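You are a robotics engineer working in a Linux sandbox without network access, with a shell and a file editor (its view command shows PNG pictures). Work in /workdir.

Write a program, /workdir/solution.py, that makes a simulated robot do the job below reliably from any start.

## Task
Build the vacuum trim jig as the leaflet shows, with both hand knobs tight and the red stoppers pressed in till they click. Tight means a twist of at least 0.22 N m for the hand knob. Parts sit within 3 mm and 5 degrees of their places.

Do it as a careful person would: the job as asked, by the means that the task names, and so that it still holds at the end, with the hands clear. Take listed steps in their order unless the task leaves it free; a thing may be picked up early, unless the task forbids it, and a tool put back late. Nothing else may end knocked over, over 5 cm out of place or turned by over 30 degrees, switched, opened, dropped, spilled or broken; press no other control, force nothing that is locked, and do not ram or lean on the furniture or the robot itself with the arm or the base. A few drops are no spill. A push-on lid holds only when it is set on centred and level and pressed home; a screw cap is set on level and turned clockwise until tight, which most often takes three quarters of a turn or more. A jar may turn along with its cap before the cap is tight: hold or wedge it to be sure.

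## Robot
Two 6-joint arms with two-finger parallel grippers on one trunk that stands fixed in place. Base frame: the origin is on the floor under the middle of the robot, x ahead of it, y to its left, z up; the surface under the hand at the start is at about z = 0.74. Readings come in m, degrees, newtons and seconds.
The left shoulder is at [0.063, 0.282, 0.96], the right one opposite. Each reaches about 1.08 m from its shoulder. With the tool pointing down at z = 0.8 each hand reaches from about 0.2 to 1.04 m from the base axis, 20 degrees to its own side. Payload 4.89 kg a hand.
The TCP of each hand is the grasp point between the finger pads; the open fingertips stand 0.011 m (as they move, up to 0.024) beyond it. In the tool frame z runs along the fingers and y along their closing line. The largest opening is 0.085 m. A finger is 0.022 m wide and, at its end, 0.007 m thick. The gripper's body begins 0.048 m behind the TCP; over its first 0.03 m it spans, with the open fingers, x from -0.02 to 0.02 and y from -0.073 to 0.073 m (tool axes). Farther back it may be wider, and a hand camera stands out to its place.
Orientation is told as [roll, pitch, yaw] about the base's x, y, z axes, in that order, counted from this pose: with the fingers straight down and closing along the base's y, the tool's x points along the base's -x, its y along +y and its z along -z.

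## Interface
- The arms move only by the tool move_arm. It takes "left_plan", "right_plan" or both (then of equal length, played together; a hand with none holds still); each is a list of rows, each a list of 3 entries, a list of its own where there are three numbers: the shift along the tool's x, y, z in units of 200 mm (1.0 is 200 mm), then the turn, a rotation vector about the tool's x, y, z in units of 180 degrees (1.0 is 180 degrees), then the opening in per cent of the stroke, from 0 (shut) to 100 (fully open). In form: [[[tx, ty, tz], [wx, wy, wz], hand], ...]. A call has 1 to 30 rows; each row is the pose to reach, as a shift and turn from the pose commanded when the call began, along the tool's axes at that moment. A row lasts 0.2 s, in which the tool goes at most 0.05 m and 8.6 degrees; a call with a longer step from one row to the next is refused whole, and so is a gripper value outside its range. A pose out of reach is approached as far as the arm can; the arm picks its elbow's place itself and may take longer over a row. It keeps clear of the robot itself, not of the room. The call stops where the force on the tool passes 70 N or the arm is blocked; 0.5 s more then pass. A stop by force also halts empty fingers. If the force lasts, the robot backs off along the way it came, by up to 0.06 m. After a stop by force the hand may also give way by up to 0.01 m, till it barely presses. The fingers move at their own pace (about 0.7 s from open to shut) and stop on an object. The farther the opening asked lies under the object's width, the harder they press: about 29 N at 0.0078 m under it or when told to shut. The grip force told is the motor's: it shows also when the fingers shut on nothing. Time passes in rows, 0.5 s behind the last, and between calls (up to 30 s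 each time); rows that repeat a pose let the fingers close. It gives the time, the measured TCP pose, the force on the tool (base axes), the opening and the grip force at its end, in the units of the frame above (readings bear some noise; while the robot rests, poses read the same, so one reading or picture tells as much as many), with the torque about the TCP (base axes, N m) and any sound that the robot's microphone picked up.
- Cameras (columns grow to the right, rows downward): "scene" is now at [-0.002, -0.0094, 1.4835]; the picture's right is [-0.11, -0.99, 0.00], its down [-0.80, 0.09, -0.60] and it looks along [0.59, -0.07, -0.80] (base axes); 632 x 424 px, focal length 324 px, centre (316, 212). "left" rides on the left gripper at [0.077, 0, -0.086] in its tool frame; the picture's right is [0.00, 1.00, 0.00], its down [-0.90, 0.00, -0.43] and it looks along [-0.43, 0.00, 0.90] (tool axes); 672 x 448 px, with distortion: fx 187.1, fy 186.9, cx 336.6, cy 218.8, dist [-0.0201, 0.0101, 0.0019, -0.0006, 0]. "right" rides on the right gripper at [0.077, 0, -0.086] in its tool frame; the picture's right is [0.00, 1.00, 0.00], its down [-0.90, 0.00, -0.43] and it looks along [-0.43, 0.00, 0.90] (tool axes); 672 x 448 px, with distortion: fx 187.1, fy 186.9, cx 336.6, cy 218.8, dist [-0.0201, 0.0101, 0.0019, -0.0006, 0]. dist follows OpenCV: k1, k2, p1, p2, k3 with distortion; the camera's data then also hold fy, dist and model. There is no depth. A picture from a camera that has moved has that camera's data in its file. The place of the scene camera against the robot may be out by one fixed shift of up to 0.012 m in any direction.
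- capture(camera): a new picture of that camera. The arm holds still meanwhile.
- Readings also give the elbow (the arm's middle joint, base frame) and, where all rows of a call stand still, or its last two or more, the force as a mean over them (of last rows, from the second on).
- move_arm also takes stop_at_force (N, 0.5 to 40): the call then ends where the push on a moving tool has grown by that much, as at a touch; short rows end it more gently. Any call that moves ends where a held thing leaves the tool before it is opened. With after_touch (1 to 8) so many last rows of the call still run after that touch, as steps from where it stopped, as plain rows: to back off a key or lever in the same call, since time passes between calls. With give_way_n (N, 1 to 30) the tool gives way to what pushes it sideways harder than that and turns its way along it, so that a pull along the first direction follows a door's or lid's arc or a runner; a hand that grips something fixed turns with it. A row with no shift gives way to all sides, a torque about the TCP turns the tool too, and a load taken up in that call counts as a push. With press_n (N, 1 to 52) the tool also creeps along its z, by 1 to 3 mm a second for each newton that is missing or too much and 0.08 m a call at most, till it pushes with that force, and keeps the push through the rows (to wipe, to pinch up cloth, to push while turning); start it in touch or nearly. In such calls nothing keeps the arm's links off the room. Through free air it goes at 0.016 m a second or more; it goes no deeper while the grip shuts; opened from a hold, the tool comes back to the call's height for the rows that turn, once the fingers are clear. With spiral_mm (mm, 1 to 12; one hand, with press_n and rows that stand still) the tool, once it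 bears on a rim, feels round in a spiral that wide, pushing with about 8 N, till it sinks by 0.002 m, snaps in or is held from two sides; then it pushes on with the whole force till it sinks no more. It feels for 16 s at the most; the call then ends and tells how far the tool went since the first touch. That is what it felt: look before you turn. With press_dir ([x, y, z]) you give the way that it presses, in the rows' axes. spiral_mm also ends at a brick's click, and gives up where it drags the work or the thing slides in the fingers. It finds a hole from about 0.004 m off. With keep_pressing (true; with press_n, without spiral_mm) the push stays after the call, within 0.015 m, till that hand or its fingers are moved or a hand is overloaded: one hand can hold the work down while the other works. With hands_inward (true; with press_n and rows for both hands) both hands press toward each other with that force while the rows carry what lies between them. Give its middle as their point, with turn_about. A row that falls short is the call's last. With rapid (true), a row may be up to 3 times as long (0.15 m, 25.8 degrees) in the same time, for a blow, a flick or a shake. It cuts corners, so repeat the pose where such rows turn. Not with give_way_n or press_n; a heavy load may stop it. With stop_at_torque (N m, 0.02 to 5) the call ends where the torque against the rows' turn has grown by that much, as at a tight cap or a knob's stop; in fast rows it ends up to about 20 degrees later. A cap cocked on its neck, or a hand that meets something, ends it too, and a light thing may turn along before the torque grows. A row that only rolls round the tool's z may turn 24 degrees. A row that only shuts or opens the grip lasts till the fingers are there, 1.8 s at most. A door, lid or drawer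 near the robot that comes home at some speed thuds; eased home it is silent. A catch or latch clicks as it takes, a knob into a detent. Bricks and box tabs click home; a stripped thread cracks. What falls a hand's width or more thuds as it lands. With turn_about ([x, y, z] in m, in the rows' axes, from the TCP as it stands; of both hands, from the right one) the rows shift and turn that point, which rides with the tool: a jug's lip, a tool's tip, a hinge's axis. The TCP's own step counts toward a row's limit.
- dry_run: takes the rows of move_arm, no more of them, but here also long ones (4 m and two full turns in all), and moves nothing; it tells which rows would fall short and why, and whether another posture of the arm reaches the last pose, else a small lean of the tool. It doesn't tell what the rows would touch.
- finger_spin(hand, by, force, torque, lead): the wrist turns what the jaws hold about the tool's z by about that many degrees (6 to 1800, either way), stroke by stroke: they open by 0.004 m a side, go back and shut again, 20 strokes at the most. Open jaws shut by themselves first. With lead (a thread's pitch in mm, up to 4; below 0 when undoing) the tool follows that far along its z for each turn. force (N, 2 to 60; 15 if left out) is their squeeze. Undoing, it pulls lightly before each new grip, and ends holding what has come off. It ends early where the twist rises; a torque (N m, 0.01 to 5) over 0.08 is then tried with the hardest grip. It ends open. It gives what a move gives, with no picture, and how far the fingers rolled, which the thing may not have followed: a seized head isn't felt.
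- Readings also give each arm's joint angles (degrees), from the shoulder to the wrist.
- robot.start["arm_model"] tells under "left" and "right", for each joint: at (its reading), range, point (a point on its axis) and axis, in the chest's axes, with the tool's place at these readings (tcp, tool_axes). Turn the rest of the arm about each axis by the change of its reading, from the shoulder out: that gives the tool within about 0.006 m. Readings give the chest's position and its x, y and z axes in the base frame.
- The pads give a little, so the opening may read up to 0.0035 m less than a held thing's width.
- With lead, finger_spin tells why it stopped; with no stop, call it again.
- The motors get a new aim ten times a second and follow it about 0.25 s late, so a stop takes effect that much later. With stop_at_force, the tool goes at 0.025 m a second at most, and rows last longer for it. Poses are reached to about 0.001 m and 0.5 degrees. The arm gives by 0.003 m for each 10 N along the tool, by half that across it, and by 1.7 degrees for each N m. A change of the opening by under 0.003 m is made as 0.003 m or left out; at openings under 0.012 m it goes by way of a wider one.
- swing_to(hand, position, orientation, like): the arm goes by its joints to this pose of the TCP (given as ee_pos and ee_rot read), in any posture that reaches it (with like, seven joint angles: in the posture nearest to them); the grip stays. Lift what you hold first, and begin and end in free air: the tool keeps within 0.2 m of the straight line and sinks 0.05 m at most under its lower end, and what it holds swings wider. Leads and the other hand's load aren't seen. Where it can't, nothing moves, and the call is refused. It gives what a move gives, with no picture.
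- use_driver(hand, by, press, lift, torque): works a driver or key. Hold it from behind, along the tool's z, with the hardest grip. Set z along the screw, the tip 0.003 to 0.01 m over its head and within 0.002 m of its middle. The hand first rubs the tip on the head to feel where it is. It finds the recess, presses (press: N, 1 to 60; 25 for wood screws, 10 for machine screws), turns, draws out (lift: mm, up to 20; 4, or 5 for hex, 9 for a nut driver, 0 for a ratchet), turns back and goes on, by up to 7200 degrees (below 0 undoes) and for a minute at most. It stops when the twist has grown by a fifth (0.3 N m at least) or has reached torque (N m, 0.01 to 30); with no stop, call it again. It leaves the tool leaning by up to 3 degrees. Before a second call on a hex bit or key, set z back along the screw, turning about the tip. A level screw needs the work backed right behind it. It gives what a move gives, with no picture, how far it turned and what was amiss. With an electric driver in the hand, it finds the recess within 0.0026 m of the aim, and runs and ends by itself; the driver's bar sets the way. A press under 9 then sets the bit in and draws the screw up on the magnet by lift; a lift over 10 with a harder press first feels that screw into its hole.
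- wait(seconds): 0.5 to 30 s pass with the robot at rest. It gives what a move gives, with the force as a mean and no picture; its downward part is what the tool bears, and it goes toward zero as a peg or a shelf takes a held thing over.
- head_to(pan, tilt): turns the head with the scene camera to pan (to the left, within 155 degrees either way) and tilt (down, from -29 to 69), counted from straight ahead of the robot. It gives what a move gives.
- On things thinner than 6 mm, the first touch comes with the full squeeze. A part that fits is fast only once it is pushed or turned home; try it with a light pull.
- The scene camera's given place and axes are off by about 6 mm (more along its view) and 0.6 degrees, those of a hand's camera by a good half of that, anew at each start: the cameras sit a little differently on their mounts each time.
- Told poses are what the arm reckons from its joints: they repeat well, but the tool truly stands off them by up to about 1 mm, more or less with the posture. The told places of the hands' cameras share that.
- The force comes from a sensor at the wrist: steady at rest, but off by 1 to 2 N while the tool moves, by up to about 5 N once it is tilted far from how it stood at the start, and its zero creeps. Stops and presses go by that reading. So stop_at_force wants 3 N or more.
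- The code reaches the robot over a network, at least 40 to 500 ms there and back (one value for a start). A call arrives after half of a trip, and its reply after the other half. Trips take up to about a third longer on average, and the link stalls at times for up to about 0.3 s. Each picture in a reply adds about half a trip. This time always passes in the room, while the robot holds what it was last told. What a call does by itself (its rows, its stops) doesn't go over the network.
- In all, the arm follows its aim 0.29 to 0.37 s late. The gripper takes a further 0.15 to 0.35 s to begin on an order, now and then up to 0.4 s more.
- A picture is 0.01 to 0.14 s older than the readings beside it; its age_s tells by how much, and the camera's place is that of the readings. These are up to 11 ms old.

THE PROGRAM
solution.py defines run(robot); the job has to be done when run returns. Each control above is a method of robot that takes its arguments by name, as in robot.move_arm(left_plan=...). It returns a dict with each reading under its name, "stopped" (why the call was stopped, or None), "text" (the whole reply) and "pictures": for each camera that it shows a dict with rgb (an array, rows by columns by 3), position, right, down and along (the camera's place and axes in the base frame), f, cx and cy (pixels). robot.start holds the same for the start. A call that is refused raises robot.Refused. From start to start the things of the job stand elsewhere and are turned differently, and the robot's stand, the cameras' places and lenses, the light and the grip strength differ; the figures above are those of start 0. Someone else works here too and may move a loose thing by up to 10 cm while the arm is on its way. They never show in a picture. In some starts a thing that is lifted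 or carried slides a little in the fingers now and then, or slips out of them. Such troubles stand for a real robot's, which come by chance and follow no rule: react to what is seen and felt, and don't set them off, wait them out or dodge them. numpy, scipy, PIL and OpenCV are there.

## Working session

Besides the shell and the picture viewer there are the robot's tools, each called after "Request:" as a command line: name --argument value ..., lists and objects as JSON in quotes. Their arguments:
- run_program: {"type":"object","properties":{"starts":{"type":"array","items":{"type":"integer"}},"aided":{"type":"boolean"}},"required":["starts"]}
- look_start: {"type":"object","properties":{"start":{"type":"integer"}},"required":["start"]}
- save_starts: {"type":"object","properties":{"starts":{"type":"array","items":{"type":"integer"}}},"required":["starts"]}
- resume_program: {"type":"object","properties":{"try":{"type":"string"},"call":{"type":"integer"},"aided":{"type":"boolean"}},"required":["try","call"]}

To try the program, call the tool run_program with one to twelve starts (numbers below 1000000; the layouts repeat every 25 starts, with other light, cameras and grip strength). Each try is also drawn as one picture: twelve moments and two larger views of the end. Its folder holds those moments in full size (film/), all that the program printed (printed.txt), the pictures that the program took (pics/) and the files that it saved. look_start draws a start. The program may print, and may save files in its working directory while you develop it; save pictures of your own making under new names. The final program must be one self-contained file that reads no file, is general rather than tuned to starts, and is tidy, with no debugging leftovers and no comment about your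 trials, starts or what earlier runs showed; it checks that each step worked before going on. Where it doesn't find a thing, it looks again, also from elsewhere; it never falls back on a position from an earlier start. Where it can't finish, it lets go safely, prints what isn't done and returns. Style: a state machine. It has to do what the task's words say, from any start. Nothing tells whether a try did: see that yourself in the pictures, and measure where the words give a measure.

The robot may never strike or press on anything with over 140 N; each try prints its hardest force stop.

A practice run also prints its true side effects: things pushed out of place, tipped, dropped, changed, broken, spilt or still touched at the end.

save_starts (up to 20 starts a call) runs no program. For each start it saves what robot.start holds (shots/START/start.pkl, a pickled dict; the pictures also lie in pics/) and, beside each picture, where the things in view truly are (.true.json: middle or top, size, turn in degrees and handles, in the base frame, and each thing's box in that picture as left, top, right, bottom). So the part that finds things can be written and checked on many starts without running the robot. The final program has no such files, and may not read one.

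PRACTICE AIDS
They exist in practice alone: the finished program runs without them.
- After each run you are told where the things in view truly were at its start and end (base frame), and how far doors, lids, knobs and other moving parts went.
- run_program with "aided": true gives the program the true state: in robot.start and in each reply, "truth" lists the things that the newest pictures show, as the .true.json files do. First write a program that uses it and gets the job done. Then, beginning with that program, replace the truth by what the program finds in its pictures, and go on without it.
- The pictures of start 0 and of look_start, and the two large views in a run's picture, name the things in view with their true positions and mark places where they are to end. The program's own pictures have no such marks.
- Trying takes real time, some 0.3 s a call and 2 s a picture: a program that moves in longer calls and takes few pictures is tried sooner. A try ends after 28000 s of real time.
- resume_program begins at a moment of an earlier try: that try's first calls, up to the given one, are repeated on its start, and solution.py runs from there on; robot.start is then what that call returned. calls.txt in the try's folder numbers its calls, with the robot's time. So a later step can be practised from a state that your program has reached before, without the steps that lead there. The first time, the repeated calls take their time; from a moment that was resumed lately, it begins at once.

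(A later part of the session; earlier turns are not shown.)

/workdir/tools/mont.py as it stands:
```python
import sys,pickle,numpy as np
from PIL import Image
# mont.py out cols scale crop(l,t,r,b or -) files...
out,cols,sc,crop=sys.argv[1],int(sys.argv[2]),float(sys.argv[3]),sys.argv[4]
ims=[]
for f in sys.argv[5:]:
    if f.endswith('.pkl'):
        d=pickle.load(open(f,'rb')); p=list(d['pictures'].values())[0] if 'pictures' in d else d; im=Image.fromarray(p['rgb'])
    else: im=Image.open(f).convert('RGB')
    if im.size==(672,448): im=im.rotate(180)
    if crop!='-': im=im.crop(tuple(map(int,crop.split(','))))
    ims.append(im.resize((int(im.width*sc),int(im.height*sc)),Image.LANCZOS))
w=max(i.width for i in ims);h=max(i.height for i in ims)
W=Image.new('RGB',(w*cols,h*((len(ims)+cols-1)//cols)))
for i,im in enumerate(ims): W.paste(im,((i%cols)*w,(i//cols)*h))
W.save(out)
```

View /workdir/view/a.png

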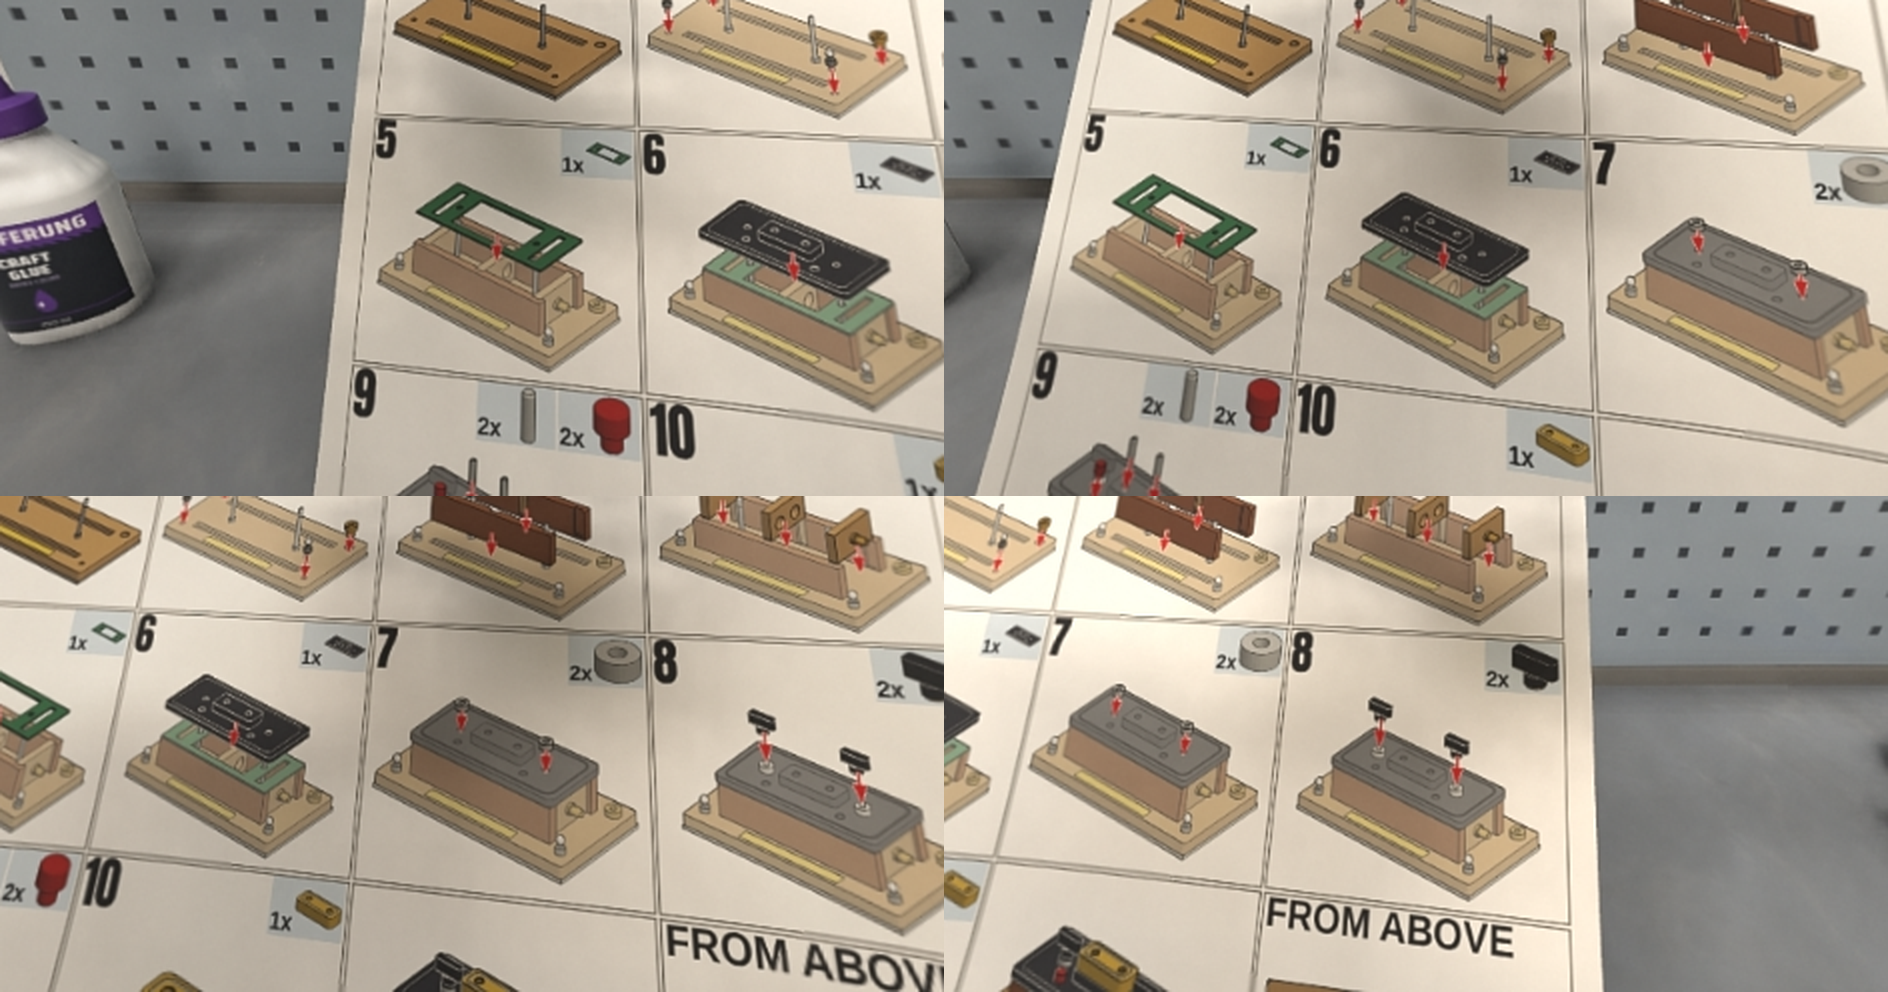

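View /workdir/view/b.png

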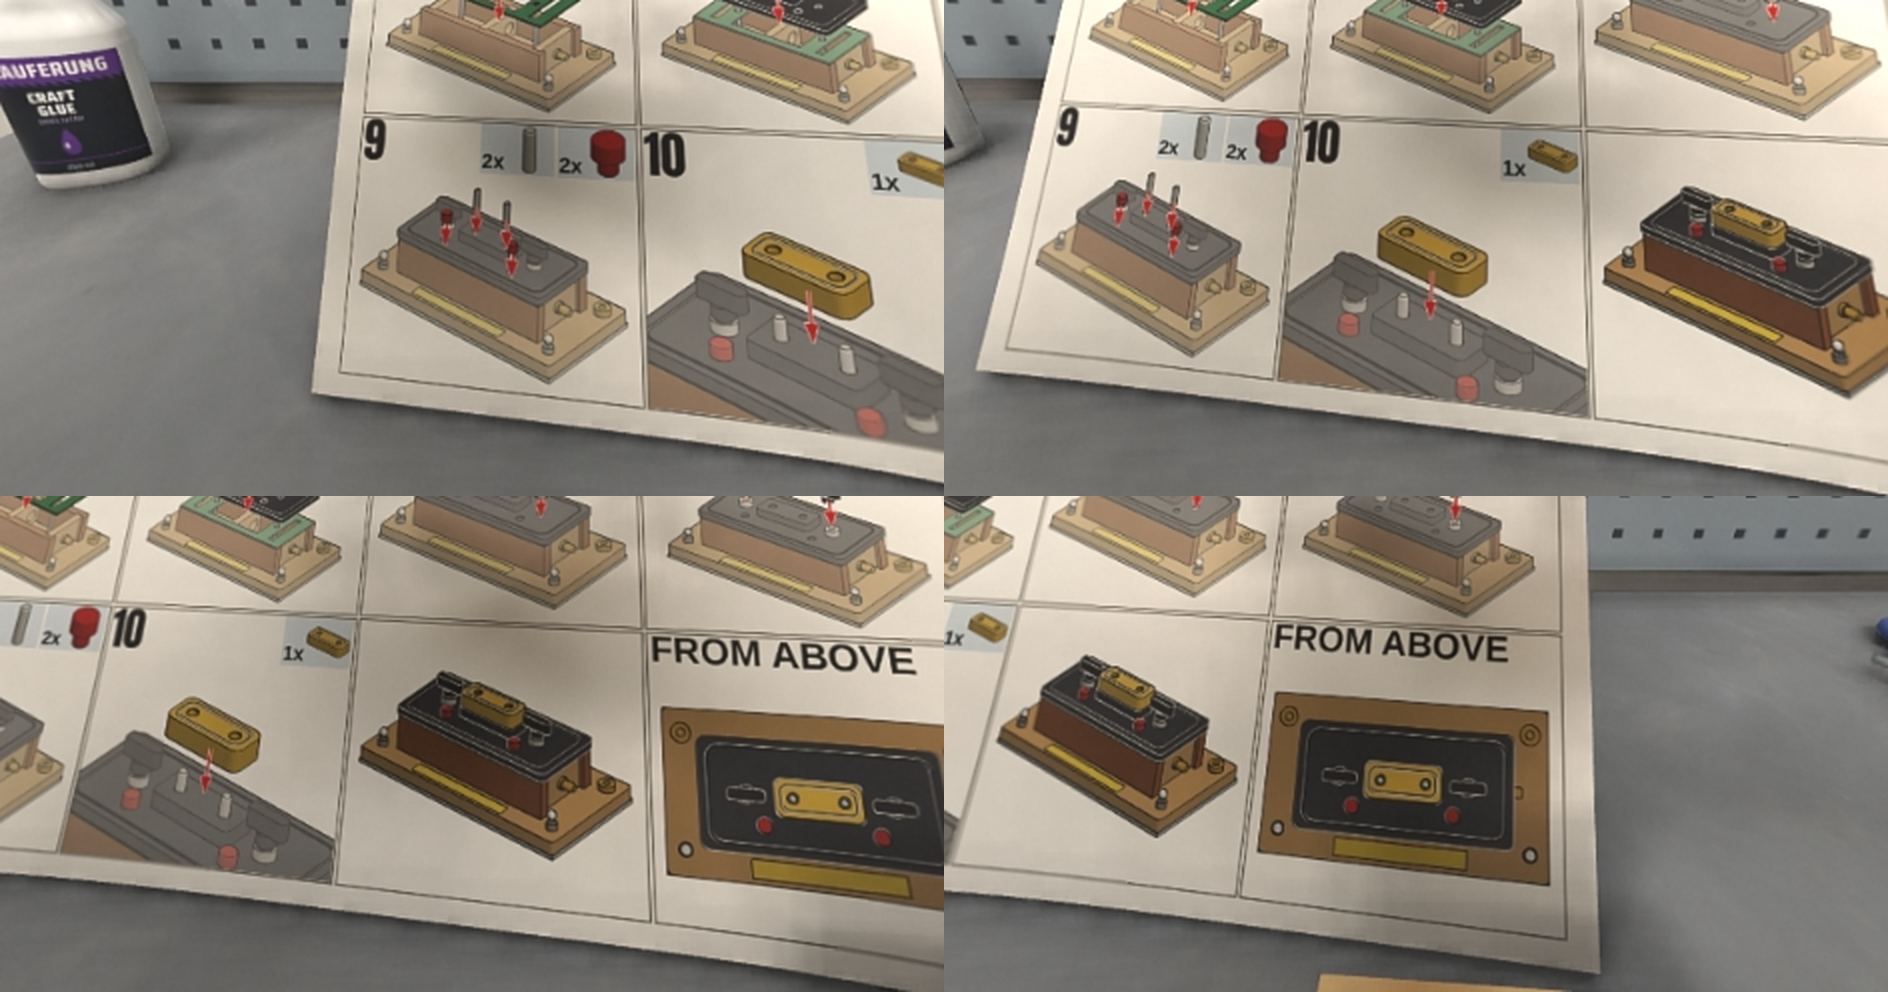

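```bash
cd /workdir/runs/005_start10; M="python3 ../../tools/mont.py"; $M ../../view/a.png 2 1.5 0,130,672,448 base0.pkl base1.pkl rack0.pkl rack1.pkl small0.pkl small1.pkl;  $M ../../view/b.png 2 1.5 0,130,672,448 wall0.pkl wall1.pkl wall2.pkl gasket0.pkl gasket1.pkl gasket2.pkl; $M ../../view/c.png 2 1.5 0,130,672,448 nest0.pkl nest1.pkl crown0.pkl small2.pkl hose0.pkl baffle0.pkl
```

```text
(no output)
```

View /workdir/view/a.png

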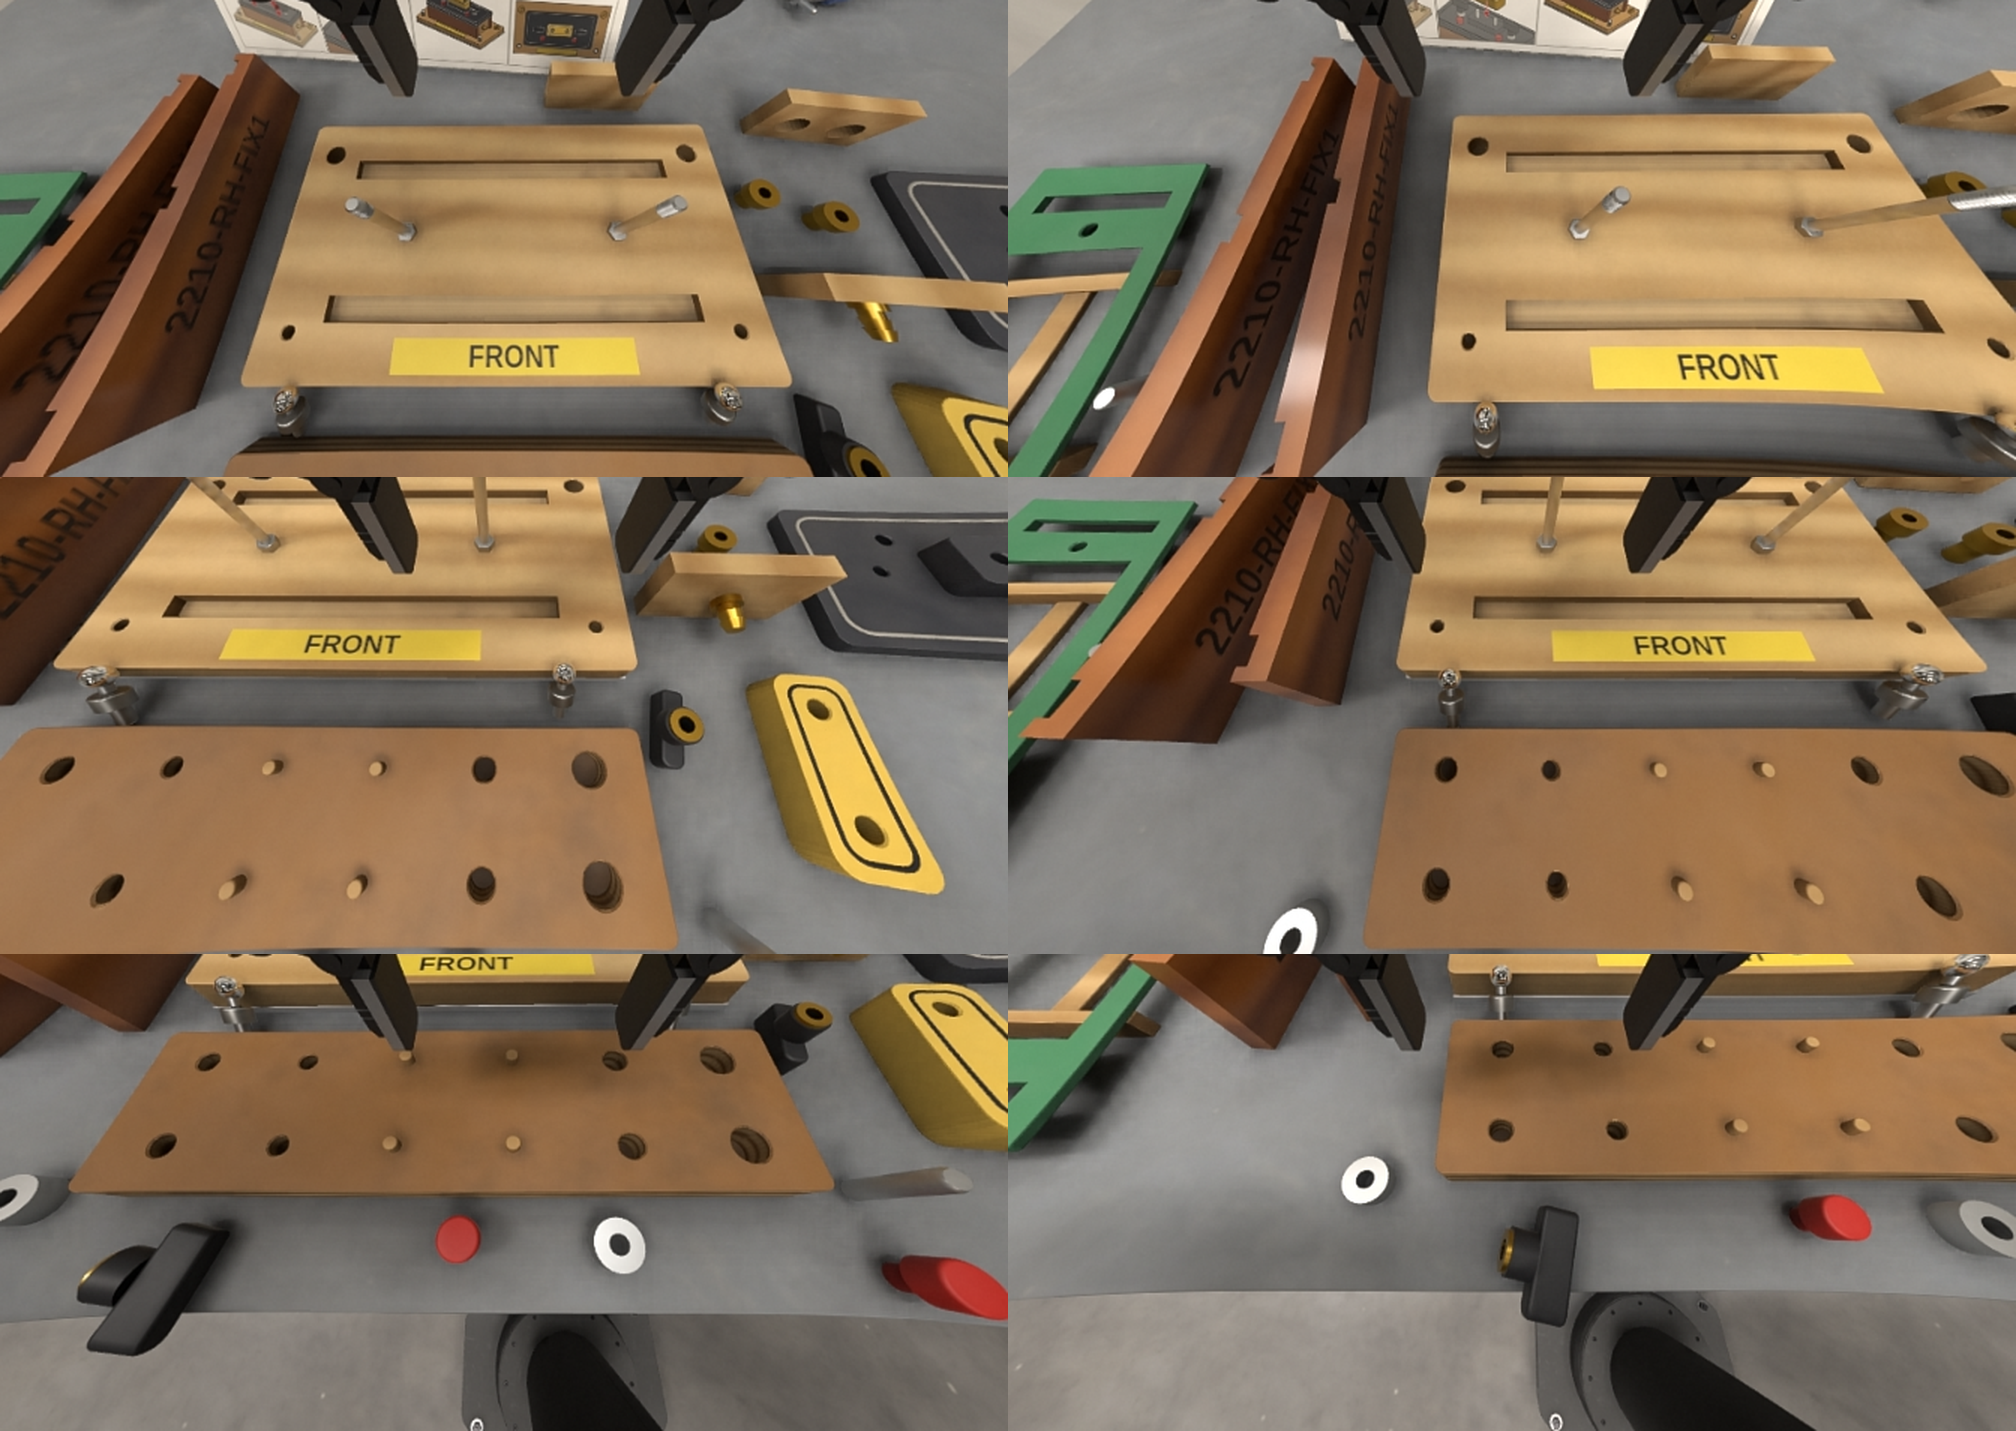

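View /workdir/view/b.png

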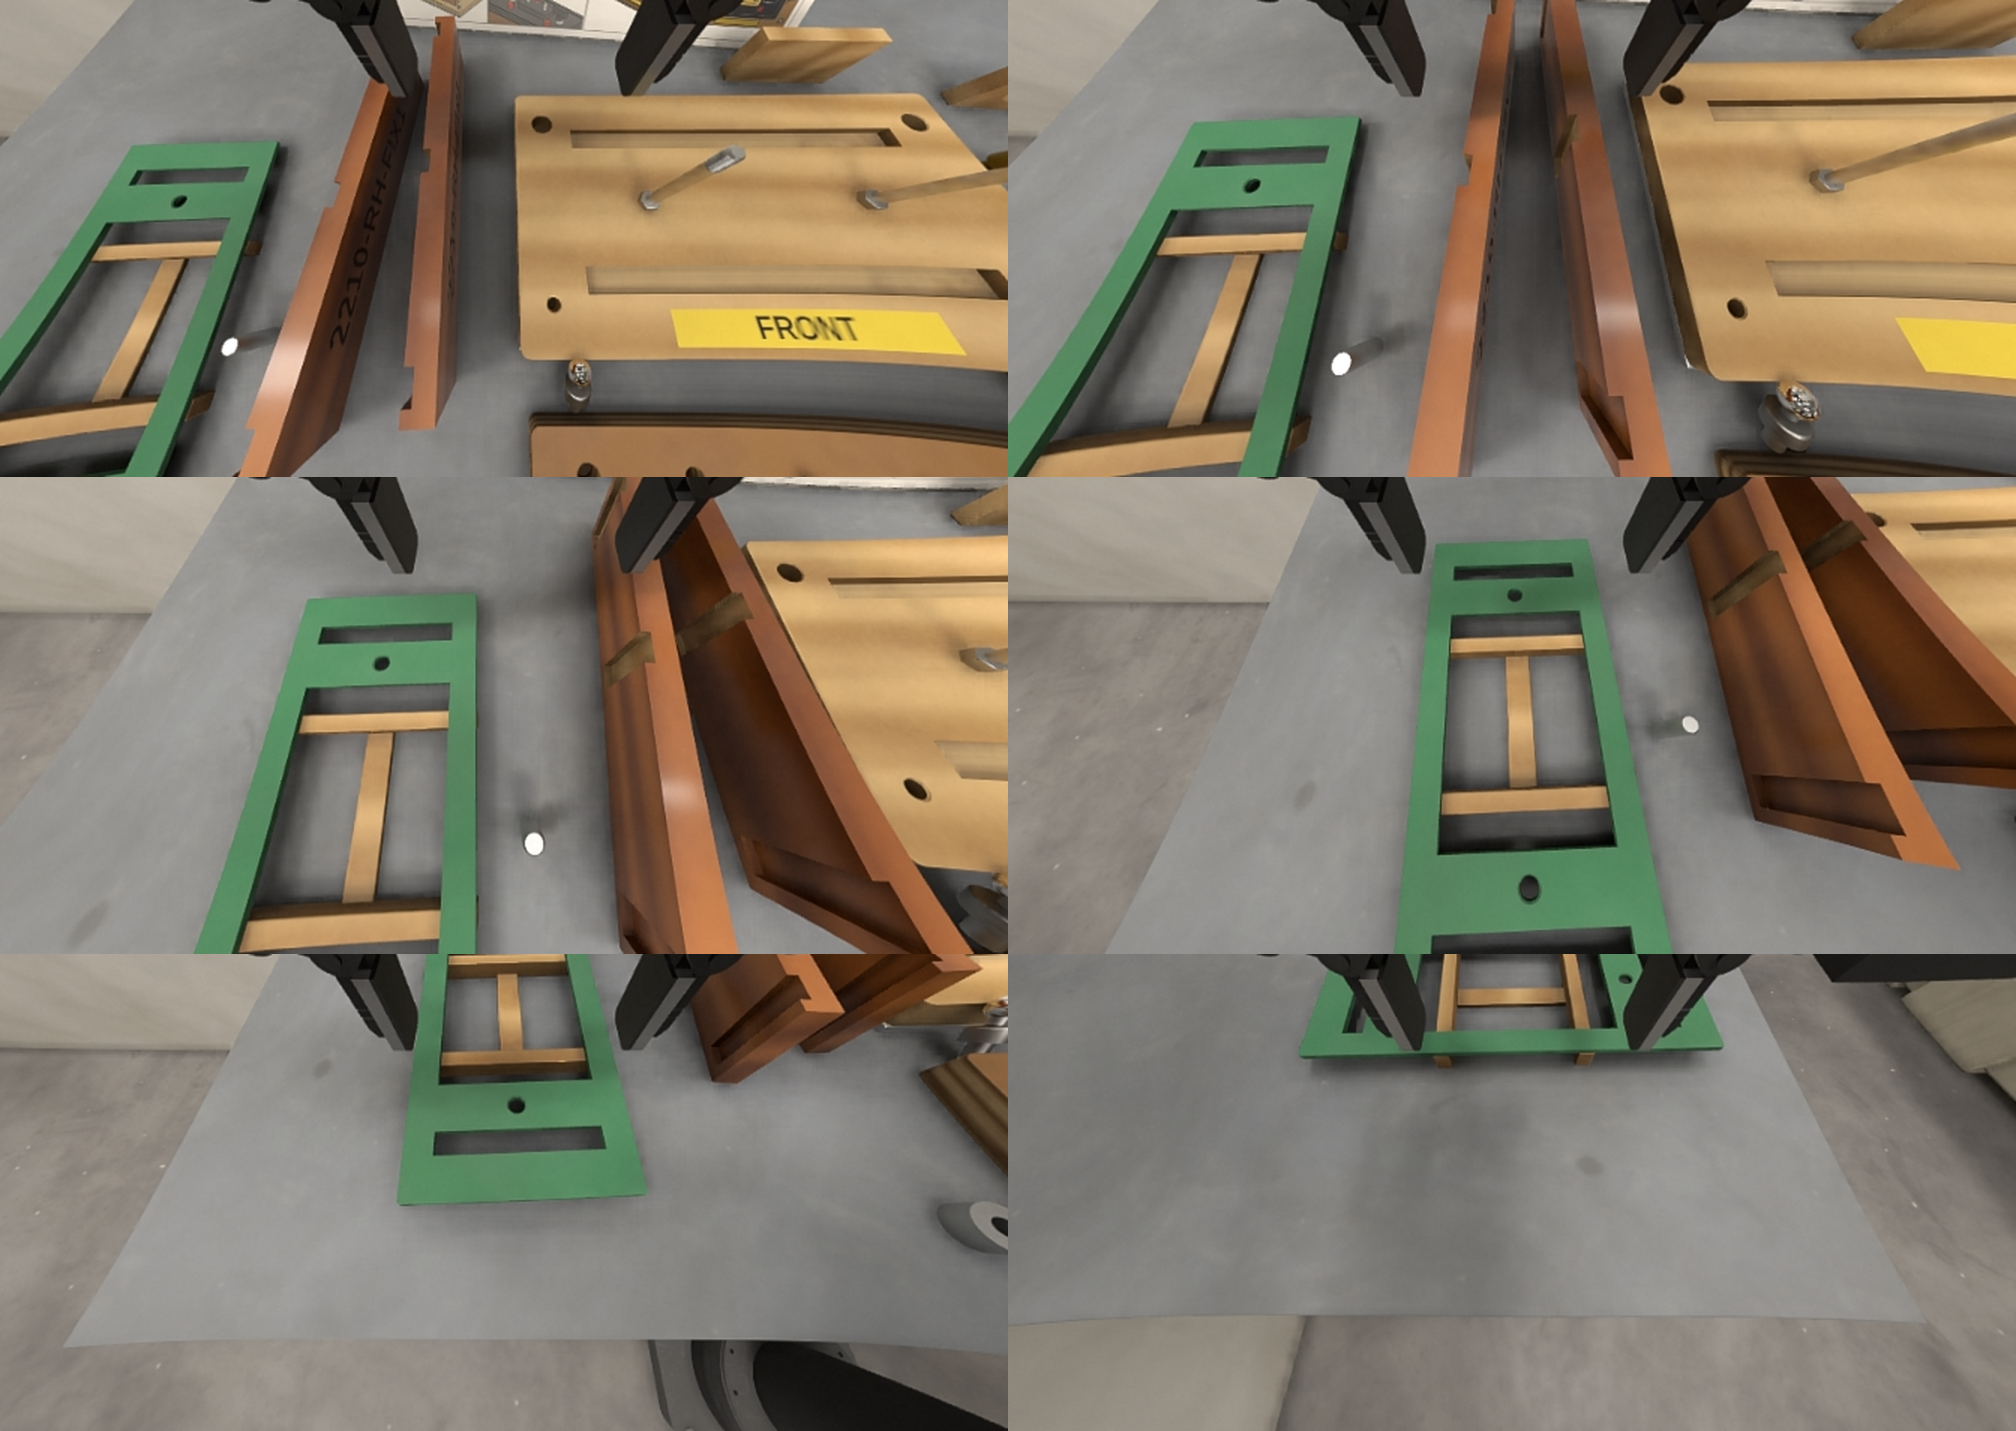

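View /workdir/view/c.png

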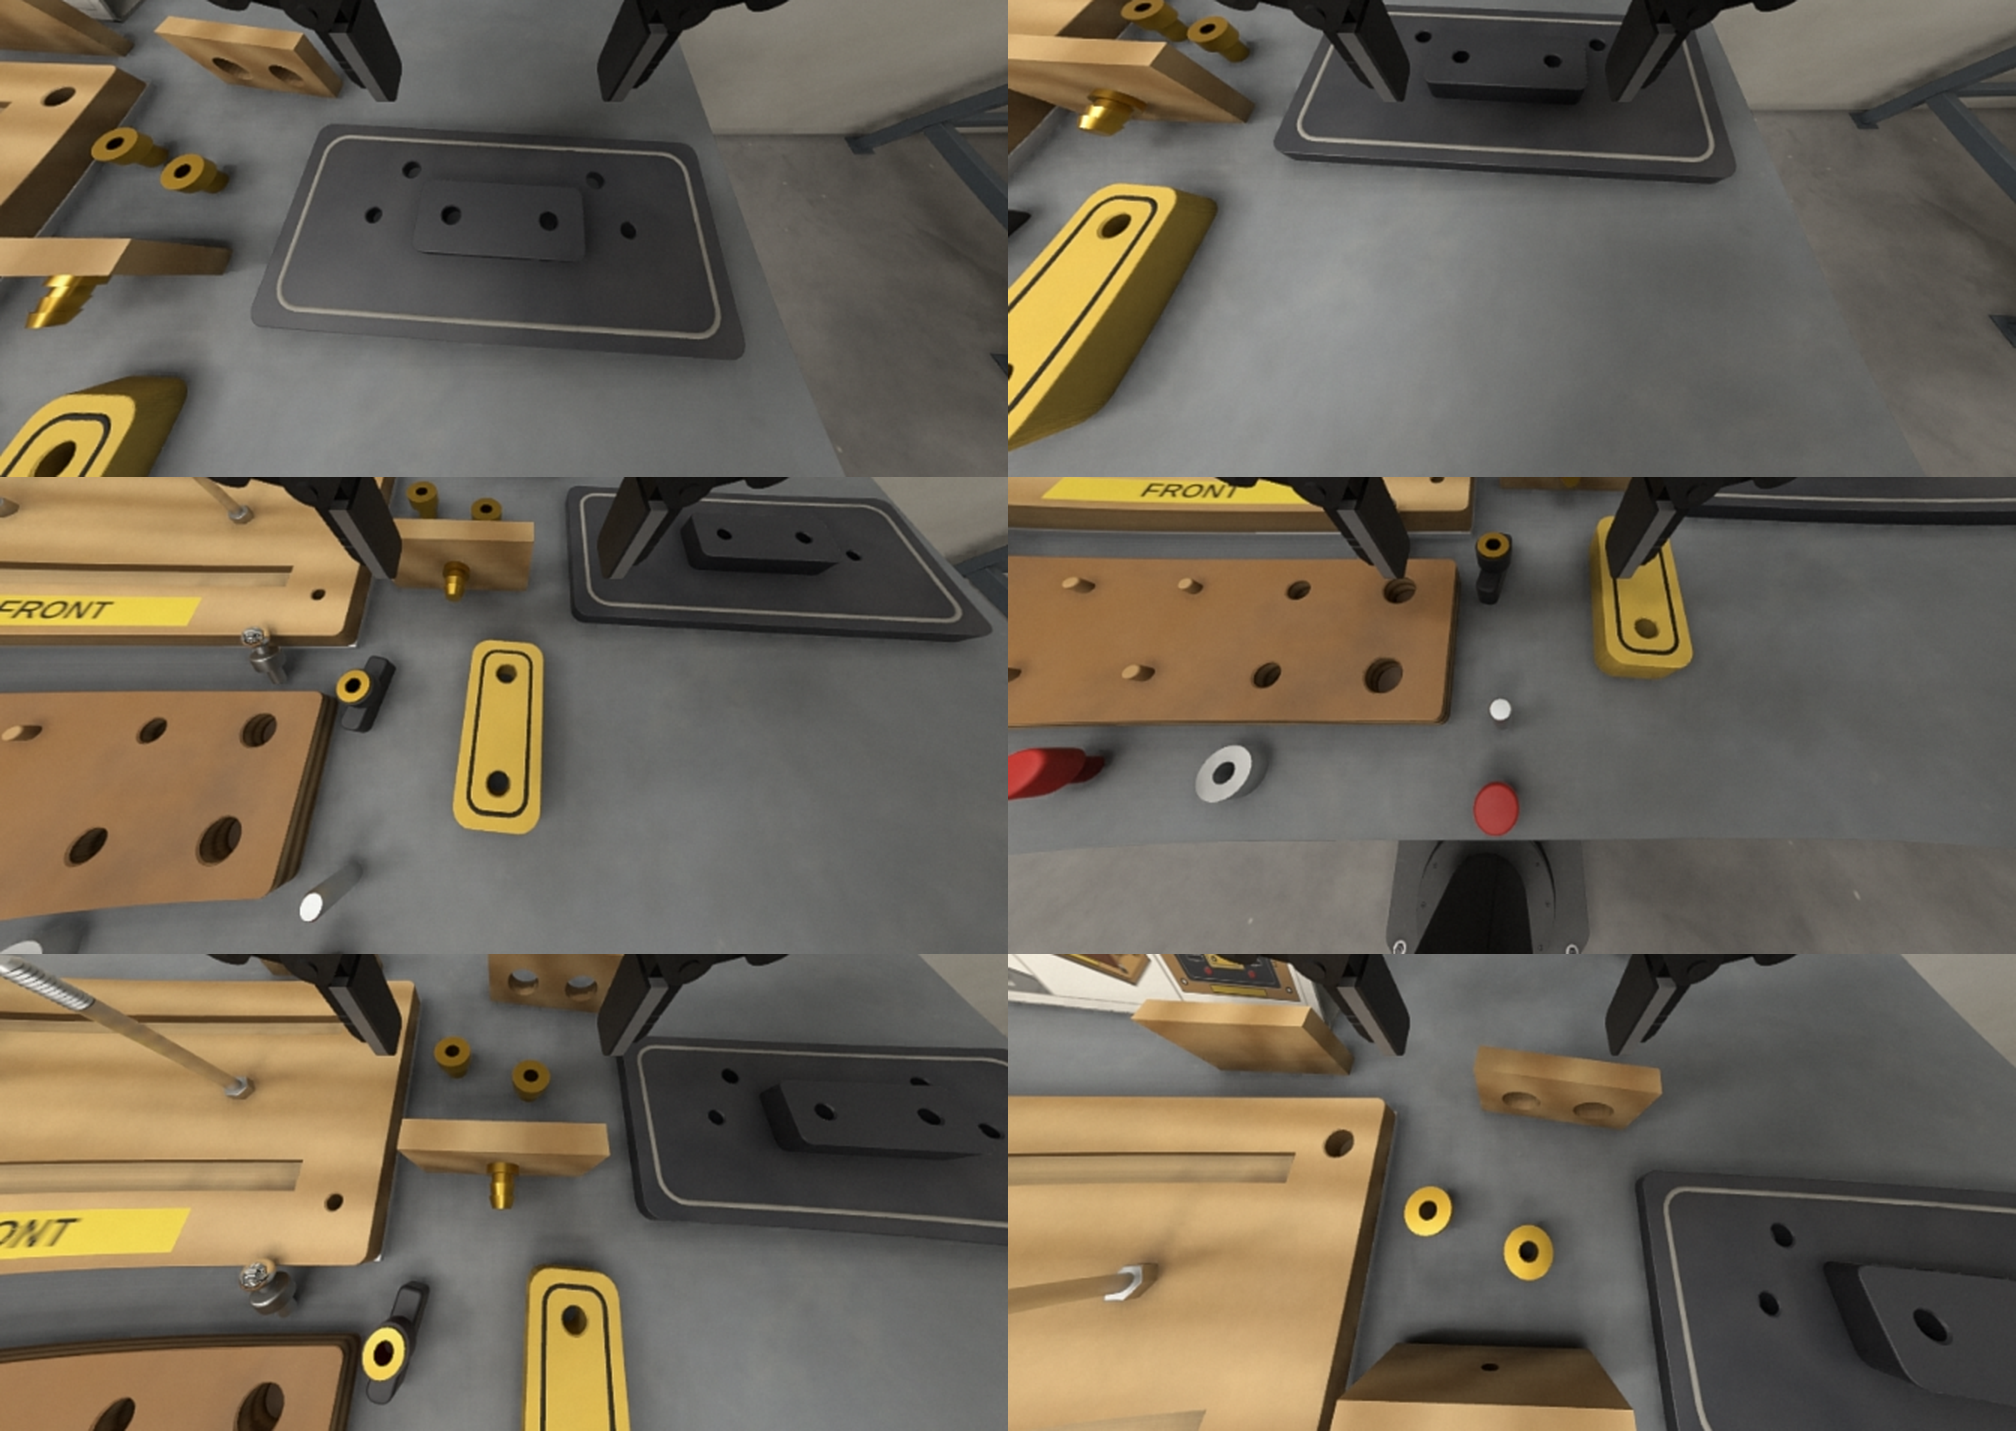

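```bash
cd /workdir; python3 - <<'E'
import json,glob,pickle,numpy as np
for s in range(0,28,2):
    d=pickle.load(open(f'shots/{s}/start.pkl','rb'))
    p=d['pictures']['left']; R=np.diag([-1,1,-1.])
    print(s,p['rgb'].shape,p['f'],p['cx'],p['cy'],p['dist'],(R@(p['position']-d['left_ee_pos'])).round(4),p['along'].round(3),d['pictures']['right']['f'],d['pictures']['scene']['f'],d['pictures']['scene']['rgb'].shape, p['rgb'].reshape(-1,3).mean(0).round())
rng={}
for s in range(25):
    T={}
    for c in ['scene','left','right']:
        for t in json.load(open(f'shots/{s}/pics/000_{c}.true.json'))['things']: T[(t['name'],tuple(t['centre']))]=t
    b=[t for t in T.values() if t['name']=='jig base'][0]
    yaw=b['yaw'] if b['yaw']<0 else -135; a=np.radians(yaw); R=np.array([[np.cos(a),np.sin(a)],[-np.sin(a),np.cos(a)]])
    out=[]
    for t in T.values():
        p=R@(np.array(t['centre'][:2])-b['centre'][:2]); c=np.array(t['centre'][:2])
        dl,dr=np.linalg.norm(c-[.06,.42]),np.linalg.norm(c-[.06,-.42])
        rng.setdefault(t['name'],[]).append([*p,min(dl,dr)])
for k,v in rng.items():
    v=np.array(v); print(k,len(v),v.min(0).round(3),v.max(0).round(3))
for f in ['small0','small1','small2','crown0','gasket1']:
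    d=pickle.load(open(f'runs/005_start10/{f}.pkl','rb'))
    print(f,[ (t['name'],t['centre'],t['size'],t['tilt'],t['yaw']) for t in d['truth'] if t['name'] not in ('jig base','long wall','plain end wall','holed baffle','hose end wall','fiber gasket','resin nest','crown block','dowel pin','spacer ring','tooling ball','flanged bushing')], len(d['truth']))
E
```

```text
0 (448, 672, 3) 187.1 336.6 218.8 [-0.0201  0.0101  0.0019 -0.0006  0.    ] [ 0.077  -0.0002 -0.086 ] [ 0.431 -0.001 -0.902] 187.1 324.3 (424, 632, 3) [132. 126. 115.]
2 (448, 672, 3) 187.1 336.6 218.8 [-0.0201  0.0101  0.0019 -0.0006  0.    ] [ 0.0773 -0.0002 -0.0861] [ 0.431 -0.    -0.903] 187.1 272.3 (424, 632, 3) [144. 126. 107.]
4 (448, 672, 3) 187.1 336.6 218.8 [-0.0201  0.0101  0.0019 -0.0006  0.    ] [ 0.0769  0.0002 -0.0865] [ 0.429  0.001 -0.903] 187.1 316.3 (424, 632, 3) [139. 135. 125.]
6 (448, 672, 3) 187.1 336.6 218.8 [-0.0201  0.0101  0.0019 -0.0006  0.    ] [ 0.077   0.0004 -0.0865] [ 0.43  -0.    -0.903] 187.1 242.4 (424, 632, 3) [130. 112.  93.]
8 (448, 672, 3) 187.1 336.6 218.8 [-0.0201  0.0101  0.0019 -0.0006  0.    ] [ 0.0768  0.0004 -0.0865] [ 0.431 -0.001 -0.902] 187.1 293.2 (424, 632, 3) [92. 88. 84.]
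10 (448, 672, 3) 187.1 336.6 218.8 [-0.0201  0.0101  0.0019 -0.0006  0.    ] [ 0.0771  0.0004 -0.0861] [ 0.429 -0.001 -0.903] 187.1 250.9 (424, 632, 3) [119. 112.  99.]
12 (448, 672, 3) 187.1 336.6 218.8 [-0.0201  0.0101  0.0019 -0.0006  0.    ] [ 0.0766  0.0003 -0.0861] [ 0.431 -0.    -0.902] 187.1 242.2 (424, 632, 3) [77. 71. 61.]
14 (448, 672, 3) 187.1 336.6 218.8 [-0.0201  0.0101  0.0019 -0.0006  0.    ] [ 0.0767  0.0004 -0.0862] [ 0.43  -0.002 -0.903] 187.1 298.0 (424, 632, 3) [159. 152. 136.]
16 (448, 672, 3) 187.1 336.6 218.8 [-0.0201  0.0101  0.0019 -0.0006  0.    ] [ 0.077   0.0004 -0.0863] [ 0.43  -0.001 -0.903] 187.1 285.0 (424, 632, 3) [86. 80. 73.]
18 (448, 672, 3) 187.1 336.6 218.8 [-0.0201  0.0101  0.0019 -0.0006  0.    ] [ 0.0769 -0.0004 -0.0862] [ 0.428 -0.    -0.904] 187.1 238.0 (424, 632, 3) [105.  98.  85.]
20 (448, 672, 3) 187.1 336.6 218.8 [-0.0201  0.0101  0.0019 -0.0006  0.    ] [ 0.0768  0.0003 -0.0863] [ 0.432  0.001 -0.902] 187.1 327.9 (424, 632, 3) [106.  99.  87.]
22 (448, 672, 3) 187.1 336.6 218.8 [-0.0201  0.0101  0.0019 -0.0006  0.    ] [ 0.0771  0.0004 -0.0861] [ 0.43  -0.002 -0.903] 187.1 290.8 (424, 632, 3) [102. 105. 104.]
24 (448, 672, 3) 187.1 336.6 218.8 [-0.0201  0.0101  0.0019 -0.0006  0.    ] [ 0.0774 -0.0001 -0.0861] [ 0.432 -0.001 -0.902] 187.1 291.6 (424, 632, 3) [101.  94.  85.]
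26 (448, 672, 3) 187.1 336.6 218.8 [-0.0201  0.0101  0.0019 -0.0006  0.    ] [ 0.0765  0.0002 -0.0862] [ 0.431  0.    -0.903] 187.1 250.9 (424, 632, 3) [112. 109. 103.]
jig base 25 [0.    0.    0.499] [0.    0.    0.895]
long wall 50 [-0.305 -0.132  0.361] [-0.204  0.118  1.056]
plain end wall 25 [-0.047 -0.17   0.358] [0.346 0.262 1.021]
holed baffle 25 [-0.081 -0.211  0.327] [0.361 0.199 1.007]
hose end wall 25 [ 0.224 -0.101  0.45 ] [0.357 0.252 0.755]
fiber gasket 25 [-0.441 -0.105  0.399] [-0.385  0.058  1.055]
resin nest 25 [ 0.407 -0.139  0.405] [0.498 0.023 0.65 ]
crown block 25 [ 0.235 -0.214  0.346] [ 0.341 -0.122  0.638]
dowel pin 48 [-0.343 -0.275  0.238] [0.224 0.15  1.027]
spacer ring 48 [-0.354 -0.254  0.234] [0.292 0.148 0.951]
tooling ball 50 [-0.293 -0.27   0.268] [0.265 0.122 0.975]
flanged bushing 29 [-0.232 -0.249  0.327] [0.322 0.161 0.793]
small0 [] 16
small1 [] 16
small2 [] 16
crown0 [] 16
gasket1 [] 16
```

Request:
look_start --start 3

```text
clock: 0.0
left_ee_pos: [0.6507, 0.2176, 1.0176]
left_ee_rot: [0.0, -0.1, 0.0]
left_ft_force: [0.0, 0.0, 0.0]
left_torque: [0.0, 0.0, 0.0]
left_width: 0.0853
left_grip_force: 0.1
left_joint angles: [6.5, 18.1, 0.0, 87.4, 105.5, 90.0, 6.5]
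left_elbow: [0.1898, 0.3979, 1.3637]
right_ee_pos: [0.6453, -0.4808, 1.0331]
right_ee_rot: [0.1, 0.0, 0.0]
right_ft_force: [0.0, 0.0, 0.0]
right_torque: [0.0, 0.0, 0.0]
right_width: 0.0853
right_grip_force: 0.1
right_joint angles: [-19.1, 12.8, 0.0, 91.9, 104.6, 89.9, -19.1]
right_elbow: [0.1511, -0.4441, 1.3752]
chest position: [0.0, -0.0002, 0.9599]
chest axes: [[1.0, -0.0002, 0.0], [0.0002, 1.0, 0.0], [0.0, 0.0, 1.0]]
head pan, tilt: [-5.8, 50.8]
pictures: runs/006_start3/pics/000_scene.png, runs/006_start3/pics/000_right.png, runs/006_start3/pics/000_left.png
```

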